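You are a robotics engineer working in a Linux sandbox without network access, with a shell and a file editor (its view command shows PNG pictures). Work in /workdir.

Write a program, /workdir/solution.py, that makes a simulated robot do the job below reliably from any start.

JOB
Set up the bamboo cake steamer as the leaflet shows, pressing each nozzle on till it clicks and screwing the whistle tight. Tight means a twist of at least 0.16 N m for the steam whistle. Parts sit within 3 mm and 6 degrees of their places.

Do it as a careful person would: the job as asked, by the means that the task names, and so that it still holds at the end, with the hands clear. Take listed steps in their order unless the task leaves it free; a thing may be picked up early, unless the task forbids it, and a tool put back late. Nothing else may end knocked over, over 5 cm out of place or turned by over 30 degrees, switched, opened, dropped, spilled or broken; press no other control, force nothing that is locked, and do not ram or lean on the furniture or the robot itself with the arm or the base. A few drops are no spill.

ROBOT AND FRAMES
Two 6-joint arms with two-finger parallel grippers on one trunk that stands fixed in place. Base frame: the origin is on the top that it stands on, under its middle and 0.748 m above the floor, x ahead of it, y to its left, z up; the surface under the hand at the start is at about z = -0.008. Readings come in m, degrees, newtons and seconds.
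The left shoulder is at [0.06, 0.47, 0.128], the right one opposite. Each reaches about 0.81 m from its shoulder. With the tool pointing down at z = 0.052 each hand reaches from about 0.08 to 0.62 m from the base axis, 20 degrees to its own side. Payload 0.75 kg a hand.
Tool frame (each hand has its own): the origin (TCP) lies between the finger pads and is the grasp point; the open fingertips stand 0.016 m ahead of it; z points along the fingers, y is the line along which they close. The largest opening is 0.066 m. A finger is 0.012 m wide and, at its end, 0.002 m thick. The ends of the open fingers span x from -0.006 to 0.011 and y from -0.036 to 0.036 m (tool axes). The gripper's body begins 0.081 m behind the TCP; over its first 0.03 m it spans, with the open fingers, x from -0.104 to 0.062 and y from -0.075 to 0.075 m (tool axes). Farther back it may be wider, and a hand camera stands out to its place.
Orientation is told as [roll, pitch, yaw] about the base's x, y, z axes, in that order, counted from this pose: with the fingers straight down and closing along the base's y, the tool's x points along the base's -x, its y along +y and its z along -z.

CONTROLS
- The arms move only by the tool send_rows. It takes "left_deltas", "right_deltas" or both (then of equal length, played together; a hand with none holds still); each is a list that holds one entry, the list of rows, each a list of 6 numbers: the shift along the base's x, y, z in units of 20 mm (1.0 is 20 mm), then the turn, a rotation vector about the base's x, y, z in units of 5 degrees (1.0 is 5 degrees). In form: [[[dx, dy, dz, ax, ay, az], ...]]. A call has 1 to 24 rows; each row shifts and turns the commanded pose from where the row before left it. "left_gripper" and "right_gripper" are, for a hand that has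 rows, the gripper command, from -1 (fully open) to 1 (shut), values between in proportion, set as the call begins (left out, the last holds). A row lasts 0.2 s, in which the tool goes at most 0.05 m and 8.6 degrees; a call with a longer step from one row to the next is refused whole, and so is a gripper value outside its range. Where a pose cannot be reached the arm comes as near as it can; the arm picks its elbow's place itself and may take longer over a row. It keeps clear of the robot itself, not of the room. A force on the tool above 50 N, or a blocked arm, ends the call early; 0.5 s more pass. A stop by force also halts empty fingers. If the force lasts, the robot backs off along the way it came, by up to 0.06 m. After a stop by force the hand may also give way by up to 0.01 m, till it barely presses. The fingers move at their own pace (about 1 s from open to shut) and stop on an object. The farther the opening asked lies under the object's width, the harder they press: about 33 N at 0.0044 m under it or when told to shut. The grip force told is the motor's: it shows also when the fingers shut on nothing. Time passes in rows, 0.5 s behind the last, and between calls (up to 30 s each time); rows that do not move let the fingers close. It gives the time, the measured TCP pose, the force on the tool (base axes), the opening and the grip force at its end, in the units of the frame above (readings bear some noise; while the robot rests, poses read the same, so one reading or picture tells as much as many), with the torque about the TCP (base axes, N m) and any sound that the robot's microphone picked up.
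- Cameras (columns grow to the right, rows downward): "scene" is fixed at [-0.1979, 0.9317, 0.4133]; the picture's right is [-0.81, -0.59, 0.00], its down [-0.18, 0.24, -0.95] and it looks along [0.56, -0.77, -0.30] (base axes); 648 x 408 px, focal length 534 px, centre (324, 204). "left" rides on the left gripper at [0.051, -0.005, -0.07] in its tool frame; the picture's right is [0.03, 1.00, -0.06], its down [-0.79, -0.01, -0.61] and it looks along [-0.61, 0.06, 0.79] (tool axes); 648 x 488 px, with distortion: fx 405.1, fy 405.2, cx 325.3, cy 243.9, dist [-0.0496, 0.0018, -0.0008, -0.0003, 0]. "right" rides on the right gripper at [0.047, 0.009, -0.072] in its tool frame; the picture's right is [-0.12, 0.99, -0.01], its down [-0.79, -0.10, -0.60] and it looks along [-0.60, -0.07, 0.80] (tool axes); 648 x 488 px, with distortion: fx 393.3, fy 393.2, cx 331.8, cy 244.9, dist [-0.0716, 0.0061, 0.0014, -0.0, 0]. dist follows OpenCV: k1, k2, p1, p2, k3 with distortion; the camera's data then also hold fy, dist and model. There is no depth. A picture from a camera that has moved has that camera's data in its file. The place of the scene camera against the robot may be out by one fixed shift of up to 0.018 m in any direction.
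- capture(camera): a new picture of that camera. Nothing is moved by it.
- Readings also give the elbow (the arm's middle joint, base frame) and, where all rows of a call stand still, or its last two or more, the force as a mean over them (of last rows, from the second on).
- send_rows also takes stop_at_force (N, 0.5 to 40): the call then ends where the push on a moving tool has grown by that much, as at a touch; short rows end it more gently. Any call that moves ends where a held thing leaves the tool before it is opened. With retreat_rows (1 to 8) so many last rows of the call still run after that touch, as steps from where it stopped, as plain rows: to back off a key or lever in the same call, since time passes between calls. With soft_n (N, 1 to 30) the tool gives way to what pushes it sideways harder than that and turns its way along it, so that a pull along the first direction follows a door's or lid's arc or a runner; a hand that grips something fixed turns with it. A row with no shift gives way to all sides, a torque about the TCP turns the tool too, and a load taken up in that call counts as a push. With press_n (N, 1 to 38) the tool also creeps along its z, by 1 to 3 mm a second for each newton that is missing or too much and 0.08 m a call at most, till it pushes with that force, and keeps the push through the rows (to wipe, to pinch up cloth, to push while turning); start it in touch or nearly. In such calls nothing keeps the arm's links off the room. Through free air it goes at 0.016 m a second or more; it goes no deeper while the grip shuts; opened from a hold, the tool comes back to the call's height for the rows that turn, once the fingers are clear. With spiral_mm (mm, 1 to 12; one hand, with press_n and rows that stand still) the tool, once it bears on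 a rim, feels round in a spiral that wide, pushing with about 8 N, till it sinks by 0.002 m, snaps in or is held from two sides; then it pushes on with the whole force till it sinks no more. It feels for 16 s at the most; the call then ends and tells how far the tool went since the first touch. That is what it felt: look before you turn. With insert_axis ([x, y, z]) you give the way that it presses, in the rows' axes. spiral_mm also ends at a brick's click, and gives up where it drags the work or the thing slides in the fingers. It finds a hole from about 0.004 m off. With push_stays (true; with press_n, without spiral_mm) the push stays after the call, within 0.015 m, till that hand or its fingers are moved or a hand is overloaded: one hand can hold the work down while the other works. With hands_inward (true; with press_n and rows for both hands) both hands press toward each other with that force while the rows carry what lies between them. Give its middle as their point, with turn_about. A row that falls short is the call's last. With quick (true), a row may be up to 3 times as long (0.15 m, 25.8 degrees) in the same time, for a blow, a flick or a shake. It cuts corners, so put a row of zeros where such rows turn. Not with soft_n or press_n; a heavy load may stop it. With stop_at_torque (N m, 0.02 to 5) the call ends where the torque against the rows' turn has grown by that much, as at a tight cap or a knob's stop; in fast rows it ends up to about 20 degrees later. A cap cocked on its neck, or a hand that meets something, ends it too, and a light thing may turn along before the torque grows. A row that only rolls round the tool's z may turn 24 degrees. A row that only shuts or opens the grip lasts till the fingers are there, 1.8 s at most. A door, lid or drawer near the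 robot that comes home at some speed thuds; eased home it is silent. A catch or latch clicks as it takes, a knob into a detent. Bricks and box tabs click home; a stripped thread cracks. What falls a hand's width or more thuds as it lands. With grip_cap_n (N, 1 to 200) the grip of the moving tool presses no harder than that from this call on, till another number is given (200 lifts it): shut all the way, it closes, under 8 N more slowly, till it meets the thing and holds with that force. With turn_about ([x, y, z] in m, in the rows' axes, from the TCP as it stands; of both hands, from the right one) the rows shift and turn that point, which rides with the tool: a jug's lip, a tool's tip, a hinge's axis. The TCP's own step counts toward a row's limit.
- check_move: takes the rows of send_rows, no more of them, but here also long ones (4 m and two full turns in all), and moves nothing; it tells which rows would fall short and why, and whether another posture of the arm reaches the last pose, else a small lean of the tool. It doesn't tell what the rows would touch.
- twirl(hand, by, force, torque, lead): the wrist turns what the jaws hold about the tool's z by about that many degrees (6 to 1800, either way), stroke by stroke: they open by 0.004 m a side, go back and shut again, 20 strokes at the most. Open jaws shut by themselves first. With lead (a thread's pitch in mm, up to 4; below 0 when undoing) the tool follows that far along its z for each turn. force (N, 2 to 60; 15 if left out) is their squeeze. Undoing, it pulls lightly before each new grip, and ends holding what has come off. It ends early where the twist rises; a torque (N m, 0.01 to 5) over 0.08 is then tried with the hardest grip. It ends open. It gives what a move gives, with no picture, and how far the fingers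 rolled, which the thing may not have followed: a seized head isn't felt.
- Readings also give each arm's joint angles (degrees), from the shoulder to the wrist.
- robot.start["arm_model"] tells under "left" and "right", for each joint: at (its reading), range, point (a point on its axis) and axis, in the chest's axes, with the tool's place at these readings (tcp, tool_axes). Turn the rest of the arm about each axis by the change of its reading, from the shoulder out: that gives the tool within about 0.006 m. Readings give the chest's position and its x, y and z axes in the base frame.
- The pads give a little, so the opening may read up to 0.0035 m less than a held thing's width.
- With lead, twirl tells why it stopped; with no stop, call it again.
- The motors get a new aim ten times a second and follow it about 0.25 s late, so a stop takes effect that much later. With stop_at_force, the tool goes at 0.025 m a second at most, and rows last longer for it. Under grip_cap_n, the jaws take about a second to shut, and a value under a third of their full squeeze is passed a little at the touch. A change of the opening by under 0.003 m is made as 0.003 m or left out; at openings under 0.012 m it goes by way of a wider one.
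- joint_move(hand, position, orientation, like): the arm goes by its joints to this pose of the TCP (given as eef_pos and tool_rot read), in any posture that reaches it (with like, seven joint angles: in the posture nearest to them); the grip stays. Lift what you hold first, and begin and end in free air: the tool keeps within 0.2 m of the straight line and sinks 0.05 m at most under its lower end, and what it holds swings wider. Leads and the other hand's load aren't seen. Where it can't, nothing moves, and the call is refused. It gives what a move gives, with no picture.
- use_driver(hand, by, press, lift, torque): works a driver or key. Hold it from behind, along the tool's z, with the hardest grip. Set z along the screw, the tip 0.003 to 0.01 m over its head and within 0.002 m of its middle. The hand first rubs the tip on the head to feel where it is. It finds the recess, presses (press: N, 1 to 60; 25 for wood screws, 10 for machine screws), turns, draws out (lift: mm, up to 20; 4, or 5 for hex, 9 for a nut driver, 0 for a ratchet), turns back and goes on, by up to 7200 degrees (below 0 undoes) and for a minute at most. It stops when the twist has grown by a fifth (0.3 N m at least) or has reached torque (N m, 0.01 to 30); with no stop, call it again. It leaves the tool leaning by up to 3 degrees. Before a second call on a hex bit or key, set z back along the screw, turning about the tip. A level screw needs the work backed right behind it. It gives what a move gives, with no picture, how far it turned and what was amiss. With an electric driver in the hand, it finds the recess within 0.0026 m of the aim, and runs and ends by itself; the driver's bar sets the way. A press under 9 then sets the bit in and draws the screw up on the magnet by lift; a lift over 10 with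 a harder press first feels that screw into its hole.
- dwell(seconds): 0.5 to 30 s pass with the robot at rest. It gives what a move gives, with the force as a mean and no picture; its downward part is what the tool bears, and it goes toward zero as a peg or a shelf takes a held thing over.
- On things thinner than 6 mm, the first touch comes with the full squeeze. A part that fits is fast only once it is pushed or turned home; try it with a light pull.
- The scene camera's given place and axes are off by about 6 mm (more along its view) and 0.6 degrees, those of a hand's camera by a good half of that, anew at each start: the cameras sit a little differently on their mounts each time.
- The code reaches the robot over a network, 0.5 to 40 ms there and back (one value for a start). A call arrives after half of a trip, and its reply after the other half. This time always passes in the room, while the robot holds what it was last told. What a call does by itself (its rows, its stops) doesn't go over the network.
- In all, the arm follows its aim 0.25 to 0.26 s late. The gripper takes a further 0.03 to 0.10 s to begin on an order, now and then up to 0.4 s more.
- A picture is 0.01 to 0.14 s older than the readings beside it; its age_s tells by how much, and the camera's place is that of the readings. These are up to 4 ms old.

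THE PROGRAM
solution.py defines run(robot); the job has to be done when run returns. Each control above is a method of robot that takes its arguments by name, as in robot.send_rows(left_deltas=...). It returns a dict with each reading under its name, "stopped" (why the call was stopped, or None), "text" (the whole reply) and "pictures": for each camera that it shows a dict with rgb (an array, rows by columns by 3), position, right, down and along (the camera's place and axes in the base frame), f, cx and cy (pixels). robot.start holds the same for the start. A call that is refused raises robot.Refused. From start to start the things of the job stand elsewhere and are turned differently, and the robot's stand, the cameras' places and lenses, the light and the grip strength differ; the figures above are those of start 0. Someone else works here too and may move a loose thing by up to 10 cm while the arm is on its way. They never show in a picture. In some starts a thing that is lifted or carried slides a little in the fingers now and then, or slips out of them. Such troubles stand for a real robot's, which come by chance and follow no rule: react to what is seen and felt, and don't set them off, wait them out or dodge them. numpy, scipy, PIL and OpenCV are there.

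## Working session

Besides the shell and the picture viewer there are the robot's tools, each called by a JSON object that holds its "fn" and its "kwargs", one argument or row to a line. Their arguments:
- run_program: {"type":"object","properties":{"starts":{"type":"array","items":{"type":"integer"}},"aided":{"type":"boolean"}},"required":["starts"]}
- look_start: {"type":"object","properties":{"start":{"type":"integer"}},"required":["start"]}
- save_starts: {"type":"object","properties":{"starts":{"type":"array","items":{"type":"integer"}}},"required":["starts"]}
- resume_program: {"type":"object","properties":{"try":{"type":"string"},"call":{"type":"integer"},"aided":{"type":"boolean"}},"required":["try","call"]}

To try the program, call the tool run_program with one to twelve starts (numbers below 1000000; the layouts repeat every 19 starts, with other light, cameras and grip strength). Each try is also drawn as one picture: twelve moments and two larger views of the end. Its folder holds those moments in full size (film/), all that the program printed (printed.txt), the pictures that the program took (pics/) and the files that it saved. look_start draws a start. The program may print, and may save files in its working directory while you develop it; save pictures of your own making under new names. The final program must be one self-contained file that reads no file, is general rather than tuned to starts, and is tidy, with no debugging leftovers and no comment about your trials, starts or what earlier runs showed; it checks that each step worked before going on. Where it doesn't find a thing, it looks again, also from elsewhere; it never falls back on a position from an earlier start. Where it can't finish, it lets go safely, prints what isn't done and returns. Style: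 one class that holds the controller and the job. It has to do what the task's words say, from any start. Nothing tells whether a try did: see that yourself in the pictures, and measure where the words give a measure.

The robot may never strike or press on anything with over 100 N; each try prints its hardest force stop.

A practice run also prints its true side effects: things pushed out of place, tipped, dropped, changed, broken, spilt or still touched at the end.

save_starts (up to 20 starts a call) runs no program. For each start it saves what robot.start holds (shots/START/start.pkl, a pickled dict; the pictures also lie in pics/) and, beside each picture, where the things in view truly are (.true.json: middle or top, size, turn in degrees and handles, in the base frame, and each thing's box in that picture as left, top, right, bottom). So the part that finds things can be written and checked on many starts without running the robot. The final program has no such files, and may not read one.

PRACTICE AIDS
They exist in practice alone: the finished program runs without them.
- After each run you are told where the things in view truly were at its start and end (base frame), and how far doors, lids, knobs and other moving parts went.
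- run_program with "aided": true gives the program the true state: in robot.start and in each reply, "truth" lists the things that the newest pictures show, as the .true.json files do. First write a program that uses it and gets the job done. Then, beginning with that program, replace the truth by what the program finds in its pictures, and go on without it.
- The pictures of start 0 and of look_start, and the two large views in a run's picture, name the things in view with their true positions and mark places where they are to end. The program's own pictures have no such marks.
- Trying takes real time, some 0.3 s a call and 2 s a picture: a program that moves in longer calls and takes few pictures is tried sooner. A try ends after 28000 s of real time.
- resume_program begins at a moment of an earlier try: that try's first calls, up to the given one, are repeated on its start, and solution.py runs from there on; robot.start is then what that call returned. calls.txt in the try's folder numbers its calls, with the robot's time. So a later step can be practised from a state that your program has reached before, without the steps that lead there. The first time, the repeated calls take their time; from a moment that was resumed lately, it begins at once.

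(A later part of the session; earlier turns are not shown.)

```bash
cd /workdir && ls && wc -l src/* && cat src/1_geometry.py src/2_shapes.py
```

```text
my
pics
runs
shots
solution.py
src
start0
  161 src/1_geometry.py
  166 src/2_shapes.py
  238 src/3_vision.py
  438 src/4_map.py
  217 src/5_motion.py
   74 src/6_plan.py
  427 src/7_job.py
 1721 total
"""Sets up the bamboo cake steamer with two arms and their hand cameras.

The parts are found by fitting their outlines in the hand cameras' pictures. A Kalman filter keeps
their places together with the errors of the arms' readings. Each part is then fetched (stood up or
passed to the other arm on the way, if need be), fitted and checked, in the leaflet's order.
Lengths are in metres and angles in radians, unless said otherwise; poses are 4 x 4 matrices.
"""
from functools import lru_cache
from itertools import combinations, permutations, product
from types import SimpleNamespace as Record

import cv2
import numpy as np
from numpy.linalg import inv, norm
from scipy.sparse.csgraph import dijkstra
from scipy.spatial.transform import Rotation

MM = 0.001
DEG = np.pi / 180
X, Y, Z = range(3)
UP = np.array([0.0, 0.0, 1.0])

# ---------------------------------------------------------------------------------------- robot

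HANDS = ("left", "right")
SIDE = {"left": 1, "right": -1}
SHOULDER = {hand: np.array([0.06, 0.47 * SIDE[hand], 0.128]) for hand in HANDS}
UPPER_ARM = np.array([0.05955, 0.0, 0.3])
FOREARM = 0.3
WRIST_TO_TCP = 0.1997
JOINT_LOW = np.array([-165, -95, 22, -165, 14, -170]) * DEG
JOINT_HIGH = np.array([165, 66, 165, 165, 121, 170]) * DEG
JOINT_WEIGHT = np.array([0.5, 0.5, 0.35, 0.2, 0.2, 0.1])     # about how far a radian moves the hand
STIFFNESS = np.array([180, 330, 400, 90, 100, 15])           # N m for each radian
FINGERS_DOWN = np.diag([-1.0, 1.0, -1.0])
FINGERTIP = 0.016
FULL_OPENING = 0.066
PAD = np.array([3, 0, 11]) * MM         # where parts are gripped, in the tool frame
# Balls (x, y, z, radius; mm, tool frame) that wrap one finger, counted from its pad, and the hand's body.
FINGER_BALLS = np.array([[0, 0.7, 14, 2], [7, 0.7, 14, 2], [3.4, 2.5, 8, 4], [3.5, 4.5, -1, 6.5],
                         [3.5, 7, -13, 10], [4, 10, -28, 13], [4.5, 14, -46, 18], [4.5, 18, -68, 24]]) * MM
BODY_BALLS = np.array([[0, -56, -95, 24], [0, 56, -95, 24], [0, -25, -100, 30], [0, 25, -100, 30],
                       [50, 0, -76, 19], [42, 0, -105, 24], [-45, 0, -120, 30], [-82, -14, -120, 27],
                       [-82, 14, -120, 27], [0, 0, -145, 45], [0, 0, -200, 45]]) * MM
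MAST = np.array([[0, 0, 0], [0, 0, 0.08], [-0.165, 0, 0.56], [-0.165, 0, 1.0]])

# ------------------------------------------------------------------------------------- geometry
# Most of these functions take whole arrays of angles, points or poses as well as single ones.


def unit(vectors):
    return vectors / (norm(vectors, axis=-1, keepdims=True) + 1e-12)


def about(axis, angle):
    i, j = (axis + 1) % 3, (axis + 2) % 3
    matrix = np.zeros(np.shape(angle) + (3, 3))
    matrix[..., axis, axis] = 1
    matrix[..., i, i] = matrix[..., j, j] = np.cos(angle)
    matrix[..., j, i], matrix[..., i, j] = np.sin(angle), -np.sin(angle)
    return matrix


def frame(place=(0, 0, 0), axes=np.eye(3)):
    pose = np.zeros(np.broadcast_shapes(np.shape(place)[:-1], axes.shape[:-2]) + (4, 4))
    pose[..., :3, :3], pose[..., :3, 3], pose[..., 3, 3] = axes, place, 1
    return pose


def carry(pose, points):
    """Points given in the pose's own frame, told in the frame that the pose is given in."""
    return points @ np.swapaxes(pose[..., :3, :3], -1, -2) + pose[..., None, :3, 3]


def shifted(pose, shift):
    return frame(pose[..., :3, 3] + shift, pose[..., :3, :3])


def nudged(pose, twist):
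    """The pose shifted by twist[:3] and turned about its own origin by twist[3:]."""
    return frame(pose[:3, 3] + twist[..., :3], Rotation.from_rotvec(twist[..., 3:]).as_matrix() @ pose[:3, :3])


def twist_between(start, end):
    turn = Rotation.from_matrix(end[..., :3, :3] @ np.swapaxes(start[..., :3, :3], -1, -2)).as_rotvec()
    return np.concatenate([end[..., :3, 3] - start[..., :3, 3], turn], -1)


def brought_to(pose, place):
    """The pose of a round part moved to a place, with the least turn that lines up its axis."""
    return frame(place[:3, 3], Rotation.align_vectors(place[:3, 2], pose[:3, 2])[0].as_matrix() @ pose[:3, :3])


def heading(vector):
    return np.arctan2(vector[..., 1], vector[..., 0])


def pointing(azimuth, tilt):
    """Tool axes with the fingers closing level and raised from straight down toward the azimuth."""
    return about(Z, azimuth) @ about(Y, -tilt) @ FINGERS_DOWN


def slopes(function, at):
    """The value and the Jacobian of a function that takes many arguments at once."""
    values = function(at + 1e-6 * np.eye(len(at) + 1, len(at)))
    return values[-1], (values[:-1] - values[-1]).T / 1e-6


def outside(excess):
    """Signed distance to a box or cylinder, from how far a point exceeds each of its bounds."""
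    return norm(np.maximum(excess, 0), axis=-1) + np.minimum(np.max(excess, axis=-1), 0)


def from_cylinder(points, radius, half_height):
    return outside(np.stack([np.hypot(points[..., 0], points[..., 1]) - radius, abs(points[..., 2]) - half_height], -1))


def from_rod(points, start, end):
    share = np.clip((points - start) @ (end - start) / np.sum((end - start) ** 2), 0, 1)
    return norm(points - start - share[..., None] * (end - start), axis=-1)


def elbow_of(hand, joints):
    return SHOULDER[hand] + about(Z, joints[..., 0]) @ about(Y, joints[..., 1]) @ UPPER_ARM


def forward(hand, joints):
    waist, shoulder, elbow, twist, bend, roll = np.moveaxis(joints, -1, 0)
    forearm = about(Z, waist) @ about(Y, shoulder + elbow - np.pi / 2)
    axes = forearm @ about(X, twist) @ about(Y, bend) @ about(X, roll) @ about(Y, np.pi / 2)
    return frame(elbow_of(hand, joints) + FOREARM * forearm[..., 0] + WRIST_TO_TCP * axes[..., 2], axes)


def inverse(hand, pose):
    """Joint angles for a tool pose, elbow up; out of reach, those of the straight arm."""
    wrist = pose[..., :3, 3] - WRIST_TO_TCP * pose[..., :3, 2] - SHOULDER[hand]
    upper, crank = norm(UPPER_ARM), np.arctan2(UPPER_ARM[0], UPPER_ARM[2])
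    bend = np.arccos(np.clip((np.sum(wrist ** 2, -1) - upper ** 2 - FOREARM ** 2) / (2 * upper * FOREARM), -1, 1))
    lean = (np.arccos(unit(wrist)[..., 2]) - np.arctan2(FOREARM * np.sin(bend), upper + FOREARM * np.cos(bend)))
    rest = about(Y, np.pi / 2 - lean - bend) @ about(Z, -heading(wrist)) @ pose[..., :3, :3] @ about(Y, -np.pi / 2)
    return np.stack([heading(wrist), lean - crank, bend + crank, np.arctan2(rest[..., 1, 0], -rest[..., 2, 0]),
                     np.arccos(np.clip(rest[..., 0, 0], -1, 1)), np.arctan2(rest[..., 0, 1], rest[..., 0, 2])], -1)


def joint_room(joints):
    """How far the joints are from the nearest of their limits."""
    return np.minimum(joints - JOINT_LOW, JOINT_HIGH - joints).min(-1)


def levers(hand, joints):
    """How far the pads move along x, y and z for a radian of each joint."""
    return slopes(lambda angles: carry(forward(hand, angles), PAD)[:, 0], joints)[1]


def friction(hand, joints):
    """By how much each joint's command must lead it: against gravity, and to either side of that."""
    reach = norm(forward(hand, joints)[:2, 3] - SHOULDER[hand][:2])
    return (np.array([0, 0.15 - 3 * reach, -0.27, 0, -0.08, 0]) * DEG,
            np.array([0.11, 0.3 + 1.5 * reach, 0.32, 0.08, 0.2, 0.14]) * DEG)


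# --------------------------------------------------------------------------------------- shapes
# Nominal sizes; the factor by which the whole set differs from them is measured at each start.

BOILER = np.array([165, 57, 71.5]) * MM             # half length, half width, height
STATIONS = np.array([-120.1, -55.8, 8.6, 72.9, 132.4]) * MM    # four stubs and the stud
STUD = 4
LEAFLET_RIDGE = (0.345, 0.61)                       # behind and above its front edge, in widths
COLOURS = ("table", "brass", "wood", "steel", "red")

# Round parts by their half section: radius and height (mm) of each corner, whether that corner
# shows as an edge, and the colour of the face that follows it. The knob is the strainer's flat top.
SECTIONS = {
    "whistle": [(4.9, 0, 1, ""), (13.1, 0, 1, "brass"), (13.35, 15.45, 1, ""), (7.55, 19.35, 1, "brass"),
                (7.55, 29.05, 1, ""), (2.7, 29.1, 0, ""), (2.7, 32.7, 0, ""), (9.05, 32.8, 1, "brass"),
                (9.15, 52, 0, "brass"), (7.6, 56.2, 0, "brass"), (4.3, 59.4, 0, "brass"), (0, 60.5, 0, ""),
                (0, 14, 0, ""), (3.7, 14, 0, ""), (3.7, 1.2, 1, "")],
    "nozzle": [(6.2, 0, 1, "brass"), (22, 0, 1, ""), (22, 11.55, 1, "brass"), (14.5, 11.55, 1, ""),
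               (14.5, 21, 1, "brass"), (12.6, 23.1, 1, "brass"), (6.1, 23.1, 1, "")],
    "tube": [(16.3, 0, 1, "wood"), (19.7, 0, 1, "wood"), (19.7, 31.5, 1, ""), (19.7, 35.7, 1, "wood"),
             (19.7, 67.2, 1, "wood"), (16.3, 67.2, 0, ""), (15.25, 66, 1, ""), (15.25, 1.2, 1, "")],
    "strainer": [(0, 0, 0, "steel"), (12.5, 0, 0, ""), (14.2, 1.7, 1, ""), (14.2, 8.9, 1, "steel"),
                 (12.9, 10.3, 0, "steel"), (2.8, 10.3, 0, ""), (2.8, 33, 0, ""), (5.1, 34.9, 1, ""),
                 (5.1, 41.5, 1, "steel"), (3.8, 42.6, 0, "steel"), (0, 42.6, 0, "")],
    "lid": [(0, 0, 0, "steel"), (9.2, 0, 1, ""), (14.1, 4, 0, ""), (14.1, 7, 0, "steel"),
            (20.65, 7.3, 1, ""), (20.65, 9.2, 1, "steel"), (6.3, 11.6, 1, "red"), (7.45, 16.4, 0, "red"),
            (7.5, 25.7, 1, "red"), (5.7, 27.8, 1, "red"), (0, 27.8, 0, "")],
    "knob": [(0, 0, 0, ""), (3.9, 0.5, 1, "steel"), (0, 0.5, 0, "")],
    "stub": [(2.3, 0, 0, ""), (5.3, 0, 1, "brass"), (5.3, 9.8, 1, "brass"), (3.3, 12, 0, "brass"),
             (2.3, 12, 1, "")],
    "stud": [(0, 0, 0, ""), (3.6, 0, 1, "brass"), (3.6, 11.7, 0, "brass"), (2.8, 12.5, 1, "brass"),
             (0, 12.5, 0, "")],
}
RADIUS = {kind: max(corner[0] for corner in section) * MM for kind, section in SECTIONS.items()}
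HEIGHT = {kind: max(corner[1] for corner in section) * MM for kind, section in SECTIONS.items()}
MATERIAL = {"whistle": "brass", "nozzle": "brass", "tube": "wood", "strainer": "steel", "lid": "steel",
            "knob": "steel", "stub": "brass", "stud": "brass"}
# Height of each part's lower end over the boiler's top, once it is in place.
SEAT = {"stub": 0, "stud": 4.3 * MM, "whistle": 5.6 * MM, "nozzle": 0, "tube": 11.55 * MM, "strainer": 23.1 * MM,
        "knob": 65.5 * MM, "lid": 71.6 * MM}


def seat_of(kind, station):
    """Where a part's middle belongs, from the middle of the boiler's top."""
    return np.array([STATIONS[station], 0, SEAT[kind] + HEIGHT[kind] / 2])


def corners_of(kind):
    """The half section in metres, about the part's middle."""
    return np.array([corner[:2] for corner in SECTIONS[kind]]) * MM - [0, HEIGHT[kind] / 2]


def resting_height(kind, lean):
    """Height of a part's middle over what it rests on, with its axis leaning by that much."""
    return np.max(corners_of(kind) @ [np.sin(lean), -np.cos(lean)])


def in_material(kind, points):
    section = np.zeros((400, 140), np.uint8)
    cv2.fillPoly(section, [np.round(corners_of(kind) * 4000 + [0, 200]).astype(np.int32)], 1)
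    section = cv2.erode(section, np.ones((3, 3), np.uint8))
    rows = np.clip(np.round(points[..., 2] * 4000 + 200), 0, 399).astype(int)
    columns = np.minimum(np.round(norm(points[..., :2], axis=-1) * 4000), 139).astype(int)
    return section[rows, columns] > 0


def revolved(corner, angles):
    return np.stack([corner[0] * np.cos(angles), corner[0] * np.sin(angles), corner[1] + 0 * angles], -1)


@lru_cache(maxsize=None)
def skin_of(kind):
    return np.concatenate([revolved(corner, np.arange(24) * 15 * DEG) for corner in corners_of(kind)])


def straight(start, end, count):
    """Points along a straight edge, with their tangents."""
    start, end = np.array(start, float), np.array(end, float)
    points = start + (np.arange(count)[:, None] + 0.5) / max(count, 1) * (end - start)
    return points, np.tile(unit(end - start), (count, 1))


def joined(pieces):
    return [np.concatenate(column) for column in zip(*pieces)]


@lru_cache(maxsize=None)
def appearance(kind, elevation, distance):
    """How a round part looks from its +x side (degrees, metres): its edges, and spots of known colour.

    The spots come in groups, one for each colour; the last group lies just outside the outline.
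    """
    towards = about(Y, -elevation * DEG)
    eye = towards[:, 0] * distance
    corners = corners_of(kind)
    step = min(max(distance / 70, 1.5 * MM), RADIUS[kind] / 2.5)

    def in_sight(points):
        rays = points[:, None] + unit(eye - points)[:, None] * np.geomspace(MM, 80 * MM, 50)[:, None]
        return ~in_material(kind, rays).any(1)

    edges, faces = [], {}
    normals = unit(np.roll(corners, -1, 0) - corners)[:, ::-1] * [1, -1]
    for number, (_, _, sharp, colour) in enumerate(SECTIONS[kind]):
        corner, after, normal = corners[number], corners[(number + 1) % len(corners)], normals[number]
        if corner[0] > 0:
            angles = np.linspace(0, 2 * np.pi, max(8, int(2 * np.pi * corner[0] / step)), endpoint=False)
            front, next_front = (np.sum(revolved(side, angles) * (eye - revolved(corner, angles)), 1) > 0
                                 for side in (normals[number - 1], normal))
            angles = angles[(front != next_front) | (front & bool(sharp))]
            edges.append((revolved(corner, angles), revolved((1, 0), angles + np.pi / 2)))
        grazing = normal @ (corner - [0, eye[2]])
        if normal[0] * eye[0] > abs(grazing) and corner[0] + after[0] > 0:
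            count = int(norm(after - corner) * np.cos(elevation * DEG) / step + 0.6)
            for angle in np.arccos(grazing / (normal[0] * eye[0])) * np.array([-1, 1]):
                edges.append(straight(revolved(corner, angle), revolved(after, angle), count))
        if colour:
            count = np.arange(int(np.pi * (corner[0] + after[0]) * norm(after - corner) / (2.5 * MM) ** 2) + 4)
            spots = revolved((corner + np.outer(0.2 + 0.6 * count / len(count), after - corner)).T, count * 2.4)
            facing = revolved(normal, count * 2.4) @ towards[:, 0] > 0.1 + 0.9 * (count * 0.755 % 1)
            faces.setdefault(colour, []).extend(spots[facing & in_sight(spots)])
    points, tangents = joined(edges)
    seen = in_sight(points)
    around = revolved((1, 0), np.arange(12) * 30 * DEG)[:, :2] @ towards[:, 1:].T
    skin = skin_of(kind)
    groups = [(colour, np.array(spots[::len(spots) // 12 + 1])) for colour, spots in faces.items() if len(spots) > 3]
    groups.append((MATERIAL[kind], skin[np.argmax(around @ skin.T, 1)] + 4 * MM * around))
    return Record(points=points[seen], tangents=tangents[seen], groups=groups)


def rounded_distance(distance):
    return 1.3 ** round(np.log(distance) / np.log(1.3))


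def round_edges(kind, eye):
    """Edge points and tangents of a round part for an eye, all in the part's frame."""
    elevation = 2 * round(np.arcsin(eye[2] / norm(eye)) / DEG / 2)
    look, turn = appearance(kind, elevation, rounded_distance(norm(eye))), about(Z, heading(eye))
    return look.points @ turn.T, look.tangents @ turn.T


def boiler_edges(stacks, eye):
    """The rim of the boiler's top and the outermost thing at each station."""
    corners = BOILER * [[1, 1, 0], [1, -1, 0], [-1, -1, 0], [-1, 1, 0]]
    spacing = max(eye[2] / 60, 2 * MM)
    edges = [straight(a, b, int(norm(b - a) / spacing)) for a, b in zip(corners, np.roll(corners, 1, 0))]
    if "whistle" not in stacks[STUD]:
        hexagon = revolved((8.7 * MM, SEAT["stud"]), np.arange(30, 360, 60) * DEG) + [STATIONS[STUD], 0, 0]
        edges += [straight(a, b, 3) for a, b in zip(hexagon, np.roll(hexagon, 1, 0))]
    for station, stack in enumerate(stacks):
        kind = "tube" if stack[-1] == "strainer" else stack[-1]
        points, tangents = round_edges(kind, eye - seat_of(kind, station))
        edges.append((points + seat_of(kind, station), tangents))
    return joined(edges)


def finger_edges(opening, length):
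    """The fingers' ends and so much of their long edges (mm), in the tool frame."""
    edges, y = [], opening / MM / 2
    for mirror in (np.array([1, 1, 1]) * MM, np.array([1, -1, 1]) * MM):
        edges.append(straight(mirror * [7.4, y, 16], mirror * [-0.6, y, 16], 8))
        for tip, way in (([-1.55, y, 16], [-0.166, 0, -1]), ([8.4, y + 1.35, 16], [0.205, 0.426, -1])):
            tip, way = mirror * tip, mirror * way
            edges.append(straight(tip + 2 * way, tip + length * way, 11))
    return joined(edges)
```

```bash
cd /workdir && cat src/3_vision.py
```

```text
# --------------------------------------------------------------------------------------- vision
# Poses in this section are in the camera's frame, with the things at their nominal size.

CONTRAST = np.array([[0.35, 1.2, 0], [0.5, -1.2, 0.9], [0.15, 0, -0.9]], np.float32)


def make_view(picture, **details):
    rgb = cv2.GaussianBlur(np.asarray(picture["rgb"], np.float32), (0, 0), 0.8)
    usable = np.zeros(rgb.shape[:2], np.uint8)
    usable[3:-3, 3:-3] = 1
    return Record(rgb=rgb, usable=usable, focal=np.array([picture["f"], picture.get("fy", picture["f"])]),
                  centre=np.array([picture["cx"], picture["cy"]]),
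                  lens=np.array(picture.get("dist", np.zeros(5)), float), **details)


def project(view, points):
    k1, k2, p1, p2 = view.lens[:4]
    depth = np.maximum(points[..., 2], np.hypot(points[..., 0], points[..., 1]) / 1.7 + 1e-9)
    x, y = points[..., 0] / depth, points[..., 1] / depth
    r2 = x * x + y * y
    gain = 1 + r2 * (k1 + k2 * r2) + 2 * (p2 * x + p1 * y)
    return np.stack([x * gain + p2 * r2, y * gain + p1 * r2], -1) * view.focal + view.centre


def lookup(image, pixels):
    columns = np.clip(pixels[..., 0] + 0.5, 0, image.shape[1] - 1).astype(int)
    return image[np.clip(pixels[..., 1] + 0.5, 0, image.shape[0] - 1).astype(int), columns]


def project_edges(view, points, tangents):
    """Pixels and unit normals of edge points."""
    pixels = project(view, points)
    return pixels, unit(project(view, points + 1e-4 * tangents) - pixels)[..., ::-1] * [1, -1]


def hide_fingers(view, mount):
    corners = np.array([[9.5, -0.7, 16.6], [-2.3, -0.7, 16.6], [-14.2, -0.7, -56], [-20, 45, -60],
                        [24, 45, -56], [24, 32, -56], [9.5, 1.5, 16.6]]) * MM + [0, view.opening / 2, 0]
    for side in (1, -1):
        outline = carry(inv(mount), np.linspace(corners, np.roll(corners, -1, 0), 12, axis=1) * [1, side, 1])
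        cv2.fillPoly(view.usable, [project(view, outline.reshape(-1, 3)).astype(np.int32)], 0)


def hide(view, points):
    """Leaves out of the search what lies behind the convex body that these points span."""
    ahead = points[points[:, 2] > 0.01]
    if len(ahead) > 2:
        cv2.fillConvexPoly(view.usable, cv2.convexHull(project(view, ahead).astype(np.int32)), 0)


def chroma(rgb):
    """Logarithms of red over green and of green over blue."""
    return -np.diff(np.log(rgb + 4), axis=-1)


def learn_palette(views):
    """The chroma that a camera gives to grey things and, counted from that, to the reddish table."""
    rgb = np.concatenate([view.rgb[::4, ::4].reshape(-1, 3) for view in views])
    tones = chroma(rgb[(rgb.max(1) > 55) & (rgb.max(1) < 245)])

    def commonest(choice):
        counts, xs, ys = np.histogram2d(*choice.T, bins=100, range=[[-0.5, 1.5]] * 2)
        i, j = np.unravel_index(cv2.GaussianBlur(counts, (0, 0), 1.5).argmax(), counts.shape)
        return np.array([xs[i], ys[j]], np.float32) + 0.01

    grey = commonest(tones[tones[:, 0] < 0.25])
    return Record(grey=grey, table=commonest(tones[tones[:, 0] > grey[0] + 0.17]) - grey)


def ramp(values, zero, one):
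    return np.clip((values - zero) / (one - zero), 0, 1)


def classify(view, palette):
    """Adds to a view how well each pixel agrees with each of COLOURS."""
    tone = chroma(view.rgb) - palette.grey
    red, yellow = tone[..., 0], tone[..., 1]
    along = tone @ palette.table / (palette.table @ palette.table)
    across = np.abs(tone @ unit(palette.table[::-1] * np.float32([1, -1])))
    lit = ramp(np.maximum(view.rgb[..., 0], view.rgb[..., 1]), 25, 50)
    table = ramp(along, 0.5, 0.7) * ramp(along, 1.6, 1.3) * ramp(across, 0.12, 0.06)
    view.colours = {
        "table": table * lit,
        "brass": ramp(yellow - 0.6 * np.abs(red), 0.15, 0.45) * ramp(red, -0.15, -0.03) * (1 - table),
        "wood": ramp(yellow - 0.4 * np.abs(red), 0.0, 0.1) * ramp(yellow, 0.9, 0.6) * (1 - table),
        "steel": ramp(np.hypot(red, yellow), 0.3, 0.15) * lit * (1 - table),
        "red": ramp(red, 0.3, 0.5) * ramp(yellow - red, 0.2, 0.0) * (1 - 0.6 * table),
    }


def edge_field(view, blur):
    """For each pixel the doubled angle of the edge there, as a vector no longer than 1."""
    smooth = np.log(cv2.GaussianBlur(view.rgb, (0, 0), blur) + 18) @ CONTRAST
    gx, gy = (cv2.Sobel(smooth, -1, *order) * np.float32(blur / 8) for order in ((1, 0), (0, 1)))
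    xx, xy, yy = (np.einsum("ijk,ijk->ij", a, b) for a, b in ((gx, gx), (gx, gy), (gy, gy)))
    return np.dstack([xx - yy, 2 * xy]) / (xx + yy + 0.025 ** 2)[..., None]


def edge_agreement(view, points, tangents):
    """How well each set of edge points lies on the picture's edges, and the share of it in sight."""
    pixels, normals = project_edges(view, points, tangents)
    usable, field = lookup(view.usable, pixels), lookup(view.field, pixels)
    x, y = normals[..., 0], normals[..., 1]
    match = field[..., 0] * (x * x - y * y) + field[..., 1] * 2 * x * y
    return (match * usable).sum(-1) / (usable.sum(-1) + 2), usable.mean(-1)


def likeness(view, kind, middles, axes, least_seen=0.2, stands_out=False):
    """How much the picture looks like this part at each of many poses, from 0 to 1.

    A part that stands out has to show its colours, and to differ in them from what is round it.
    """
    towards = -unit(middles)
    sine = np.clip(np.sum(towards * axes, 1), -1, 1)
    side = unit(towards - sine[:, None] * axes)
    bases = np.stack([side, np.cross(axes, side), axes], 1)
    elevations = 4 * np.round(np.arcsin(sine) / DEG / 4).astype(int)
    scores = np.zeros(len(middles))
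    for elevation in np.unique(elevations):
        rows = np.flatnonzero(elevations == elevation)
        look = appearance(kind, elevation, rounded_distance(np.median(norm(middles[rows], axis=1))))
        colour, groups = np.ones(len(rows)), look.groups if stands_out else look.groups[:-1]
        for number, (name, spots) in enumerate(groups, 1):
            pixels = project(view, spots @ bases[rows] + middles[rows, None])
            match, usable = lookup(view.colours[name], pixels), lookup(view.usable, pixels)
            match = 1 - match if number == len(look.groups) else match
            share = ((match * usable).sum(1) + 0.5) / (usable.sum(1) + 1)
            kept = share > 0.3 * stands_out
            rows, colour = rows[kept], (colour * np.maximum(share, 0.2))[kept]
        sparse = slice(None, None, len(look.points) // 70 + 1)
        edges, seen = edge_agreement(view, look.points[sparse] @ bases[rows] + middles[rows, None],
                                     look.tangents[sparse] @ bases[rows])
        scores[rows] = edges * colour ** (1 / max(len(groups), 1)) * (seen >= least_seen)
    return scores


def nearest_edges(view, pixels, normals, reach):
    """Offset to the likeliest edge along each normal, and how far it is to be trusted."""
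    steps = np.arange(-np.ceil(reach) - 1, np.ceil(reach) + 1.1, 0.5)
    line, sideways = pixels[:, None] + steps[:, None] * normals[:, None], normals[:, None, ::-1] * [1, -1]
    lanes = np.array([cv2.remap(view.rgb, (line + lane * sideways).astype(np.float32), None,
                                cv2.INTER_LINEAR, borderMode=cv2.BORDER_REPLICATE) for lane in (-1, 0, 1)])
    lanes = lanes / (lanes.mean((0, 2), keepdims=True) + 18) @ CONTRAST
    profile = lanes.mean(0)
    rise = norm(profile[:, 2:] - profile[:, :-2], axis=-1)
    before, here, after = rise[:, :-2], rise[:, 1:-1], rise[:, 2:]
    peak = (here >= before) & (here >= after) & (norm(lanes[0] - lanes[2], axis=-1)[:, 2:-2] < 1.1 * here)
    best = np.argmax(peak * here / (here + 0.06) * np.exp(-(steps[2:-2] / reach) ** 2), 1)
    before, here, after, peak = (values[np.arange(len(best)), best] for values in (before, here, after, peak))
    fine = np.clip(0.25 * (after - before) / np.maximum(2 * here - before - after, 1e-6), -0.3, 0.3)
    return steps[2:-2][best] + fine, peak * lookup(view.usable, pixels) * here ** 2 / (here ** 2 + 0.04 ** 2)


def fit_pose(view, model, pose, freedom, reach):
    """Lays a model's edges on the picture's, searching first as far as reach (pixels).

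    model(eye) gives the edges; the columns of freedom are the twists, each of one standard deviation,
    by which the pose may change. The result's rows are the weighted edge equations for a further twist.
    """
    moved = np.zeros(freedom.shape[1])
    last = max(2.0, 0.6 * MM * view.focal[0] / norm(pose[:3, 3]))
    for reach in np.geomspace(max(reach, last), last, 5):
        points, tangents = model(inv(pose)[:3, 3])
        arms = points @ pose[:3, :3].T
        pixels, normals = project_edges(view, arms + pose[:3, 3], tangents @ pose[:3, :3].T)
        offsets, trust = nearest_edges(view, pixels, normals, reach)
        flow = project(view, arms + pose[:3, 3] + 1e-6 * np.eye(3)[:, None]) - pixels
        by_shift = np.sum(flow * normals, -1).T / 1e-6
        by_twist = np.hstack([by_shift, np.cross(arms, by_shift)])
        slope, step = by_twist @ freedom, np.zeros_like(moved)
        for width in np.maximum(reach * np.array([0.6, 0.4, 0.3, 0.3]), 0.8):
            weights = 2 * trust / (1 + ((offsets - slope @ step) / width) ** 2) ** 2
            step = np.linalg.solve(slope.T * weights @ slope + np.eye(len(step)),
                                   slope.T @ (weights * offsets) - moved)
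        rows = np.c_[by_twist, offsets - slope @ step]
        pose, moved = nudged(pose, freedom @ step), moved + step
    seen = lookup(view.usable, pixels).sum()
    quality = np.sum(trust * np.exp(-(2 * rows[:, 6] / last) ** 2)) / (seen + 2)
    return Record(view=view, pose=pose, quality=quality, seen=seen, rows=rows * np.sqrt(weights)[:, None])


def freedoms(pose, shifts, turns):
    """Twists along (metres) and about (degrees) the axes of a pose, as columns."""
    return np.kron(np.eye(2), pose[:3, :3]) * np.r_[shifts, np.array(turns) * DEG]


def fit_part(view, kind, pose, freedom, stands_out=False):
    reach = 3 * MM * view.focal[0] / norm(pose[:3, 3])
    fit = fit_pose(view, lambda eye: round_edges(kind, eye), pose, freedom, reach)
    score = likeness(view, kind, fit.pose[None, :3, 3], fit.pose[None, :3, 2], stands_out=stands_out)[0]
    fit.kind, fit.merit = kind, max(np.sqrt(fit.quality * max(score, 0)), 0 if stands_out else fit.quality - 0.2)
    return fit


def condensed(fit, depth_doubt, turn_doubt):
    """A fit's equations as six of unit variance, allowing for errors that all its edges share."""
    distance, ray = norm(fit.pose[:3, 3]), unit(fit.pose[:3, 3])
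    shared = np.diag([0.1 * MM + 0.0012 * distance] * 3 + [turn_doubt] * 3)
    shared[:3, :3] += depth_doubt * distance * np.outer(ray, ray)
    system = np.vstack([np.c_[fit.rows[:, :6] @ shared, fit.rows], np.eye(6, 13)])
    return np.linalg.qr(system, mode="r")[6:12, 6:]


def find_mount(view, mount):
    """The camera's pose on the hand, put right by where the picture shows the fingers."""
    tool = inv(mount)
    points, tangents = finger_edges(view.opening, 14)
    view.field = edge_field(view, 2.5)
    shifts = np.array(list(product(np.arange(-9, 9, 0.7), np.arange(-9, 9, 0.7), range(-14, 15, 2)))) * MM
    scores, _ = edge_agreement(view, carry(tool, points) + shifts[:, None], tangents @ tool[:3, :3].T)
    fit = fit_pose(view, lambda eye: finger_edges(view.opening, 28), shifted(tool, shifts[scores.argmax()]),
                   np.eye(6, 3) * 5 * MM, 8)
    return inv(fit.pose)


def twin_misfit(first, second, state):
    """How far apart two entries of the filter are that may be the same thing."""
    return (state[..., first.slot[:2]] - state[..., second.slot[:2]]) / (1.5 * MM)


def jointly_likeliest(pairs, misfits, spread):
    """The best one-to-one choice among pairs, given some misfits for each and their covariance."""
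    def gain(chosen):
        rows = np.arange(len(misfits)).reshape(len(pairs), -1)[list(chosen)].ravel()
        block = spread[np.ix_(rows, rows)]
        surprise = misfits[rows] @ np.linalg.solve(block, misfits[rows]) + np.linalg.slogdet(block)[1]
        return 28 * len(chosen) - surprise

    likely = [i for i in range(len(pairs)) if gain([i]) > -12]
    best, beam = (0, ()), [(0, ())]
    while beam:
        grown = {tuple(sorted(chosen + (i,))) for _, chosen in beam for i in likely
                 if all(pairs[i][0] is not pairs[j][0] and pairs[i][1] is not pairs[j][1] for j in chosen)}
        beam = sorted(((gain(chosen), chosen) for chosen in grown), reverse=True)[:15]
        best = max([best] + beam)
    return [pairs[i] for i in best[1]]
```

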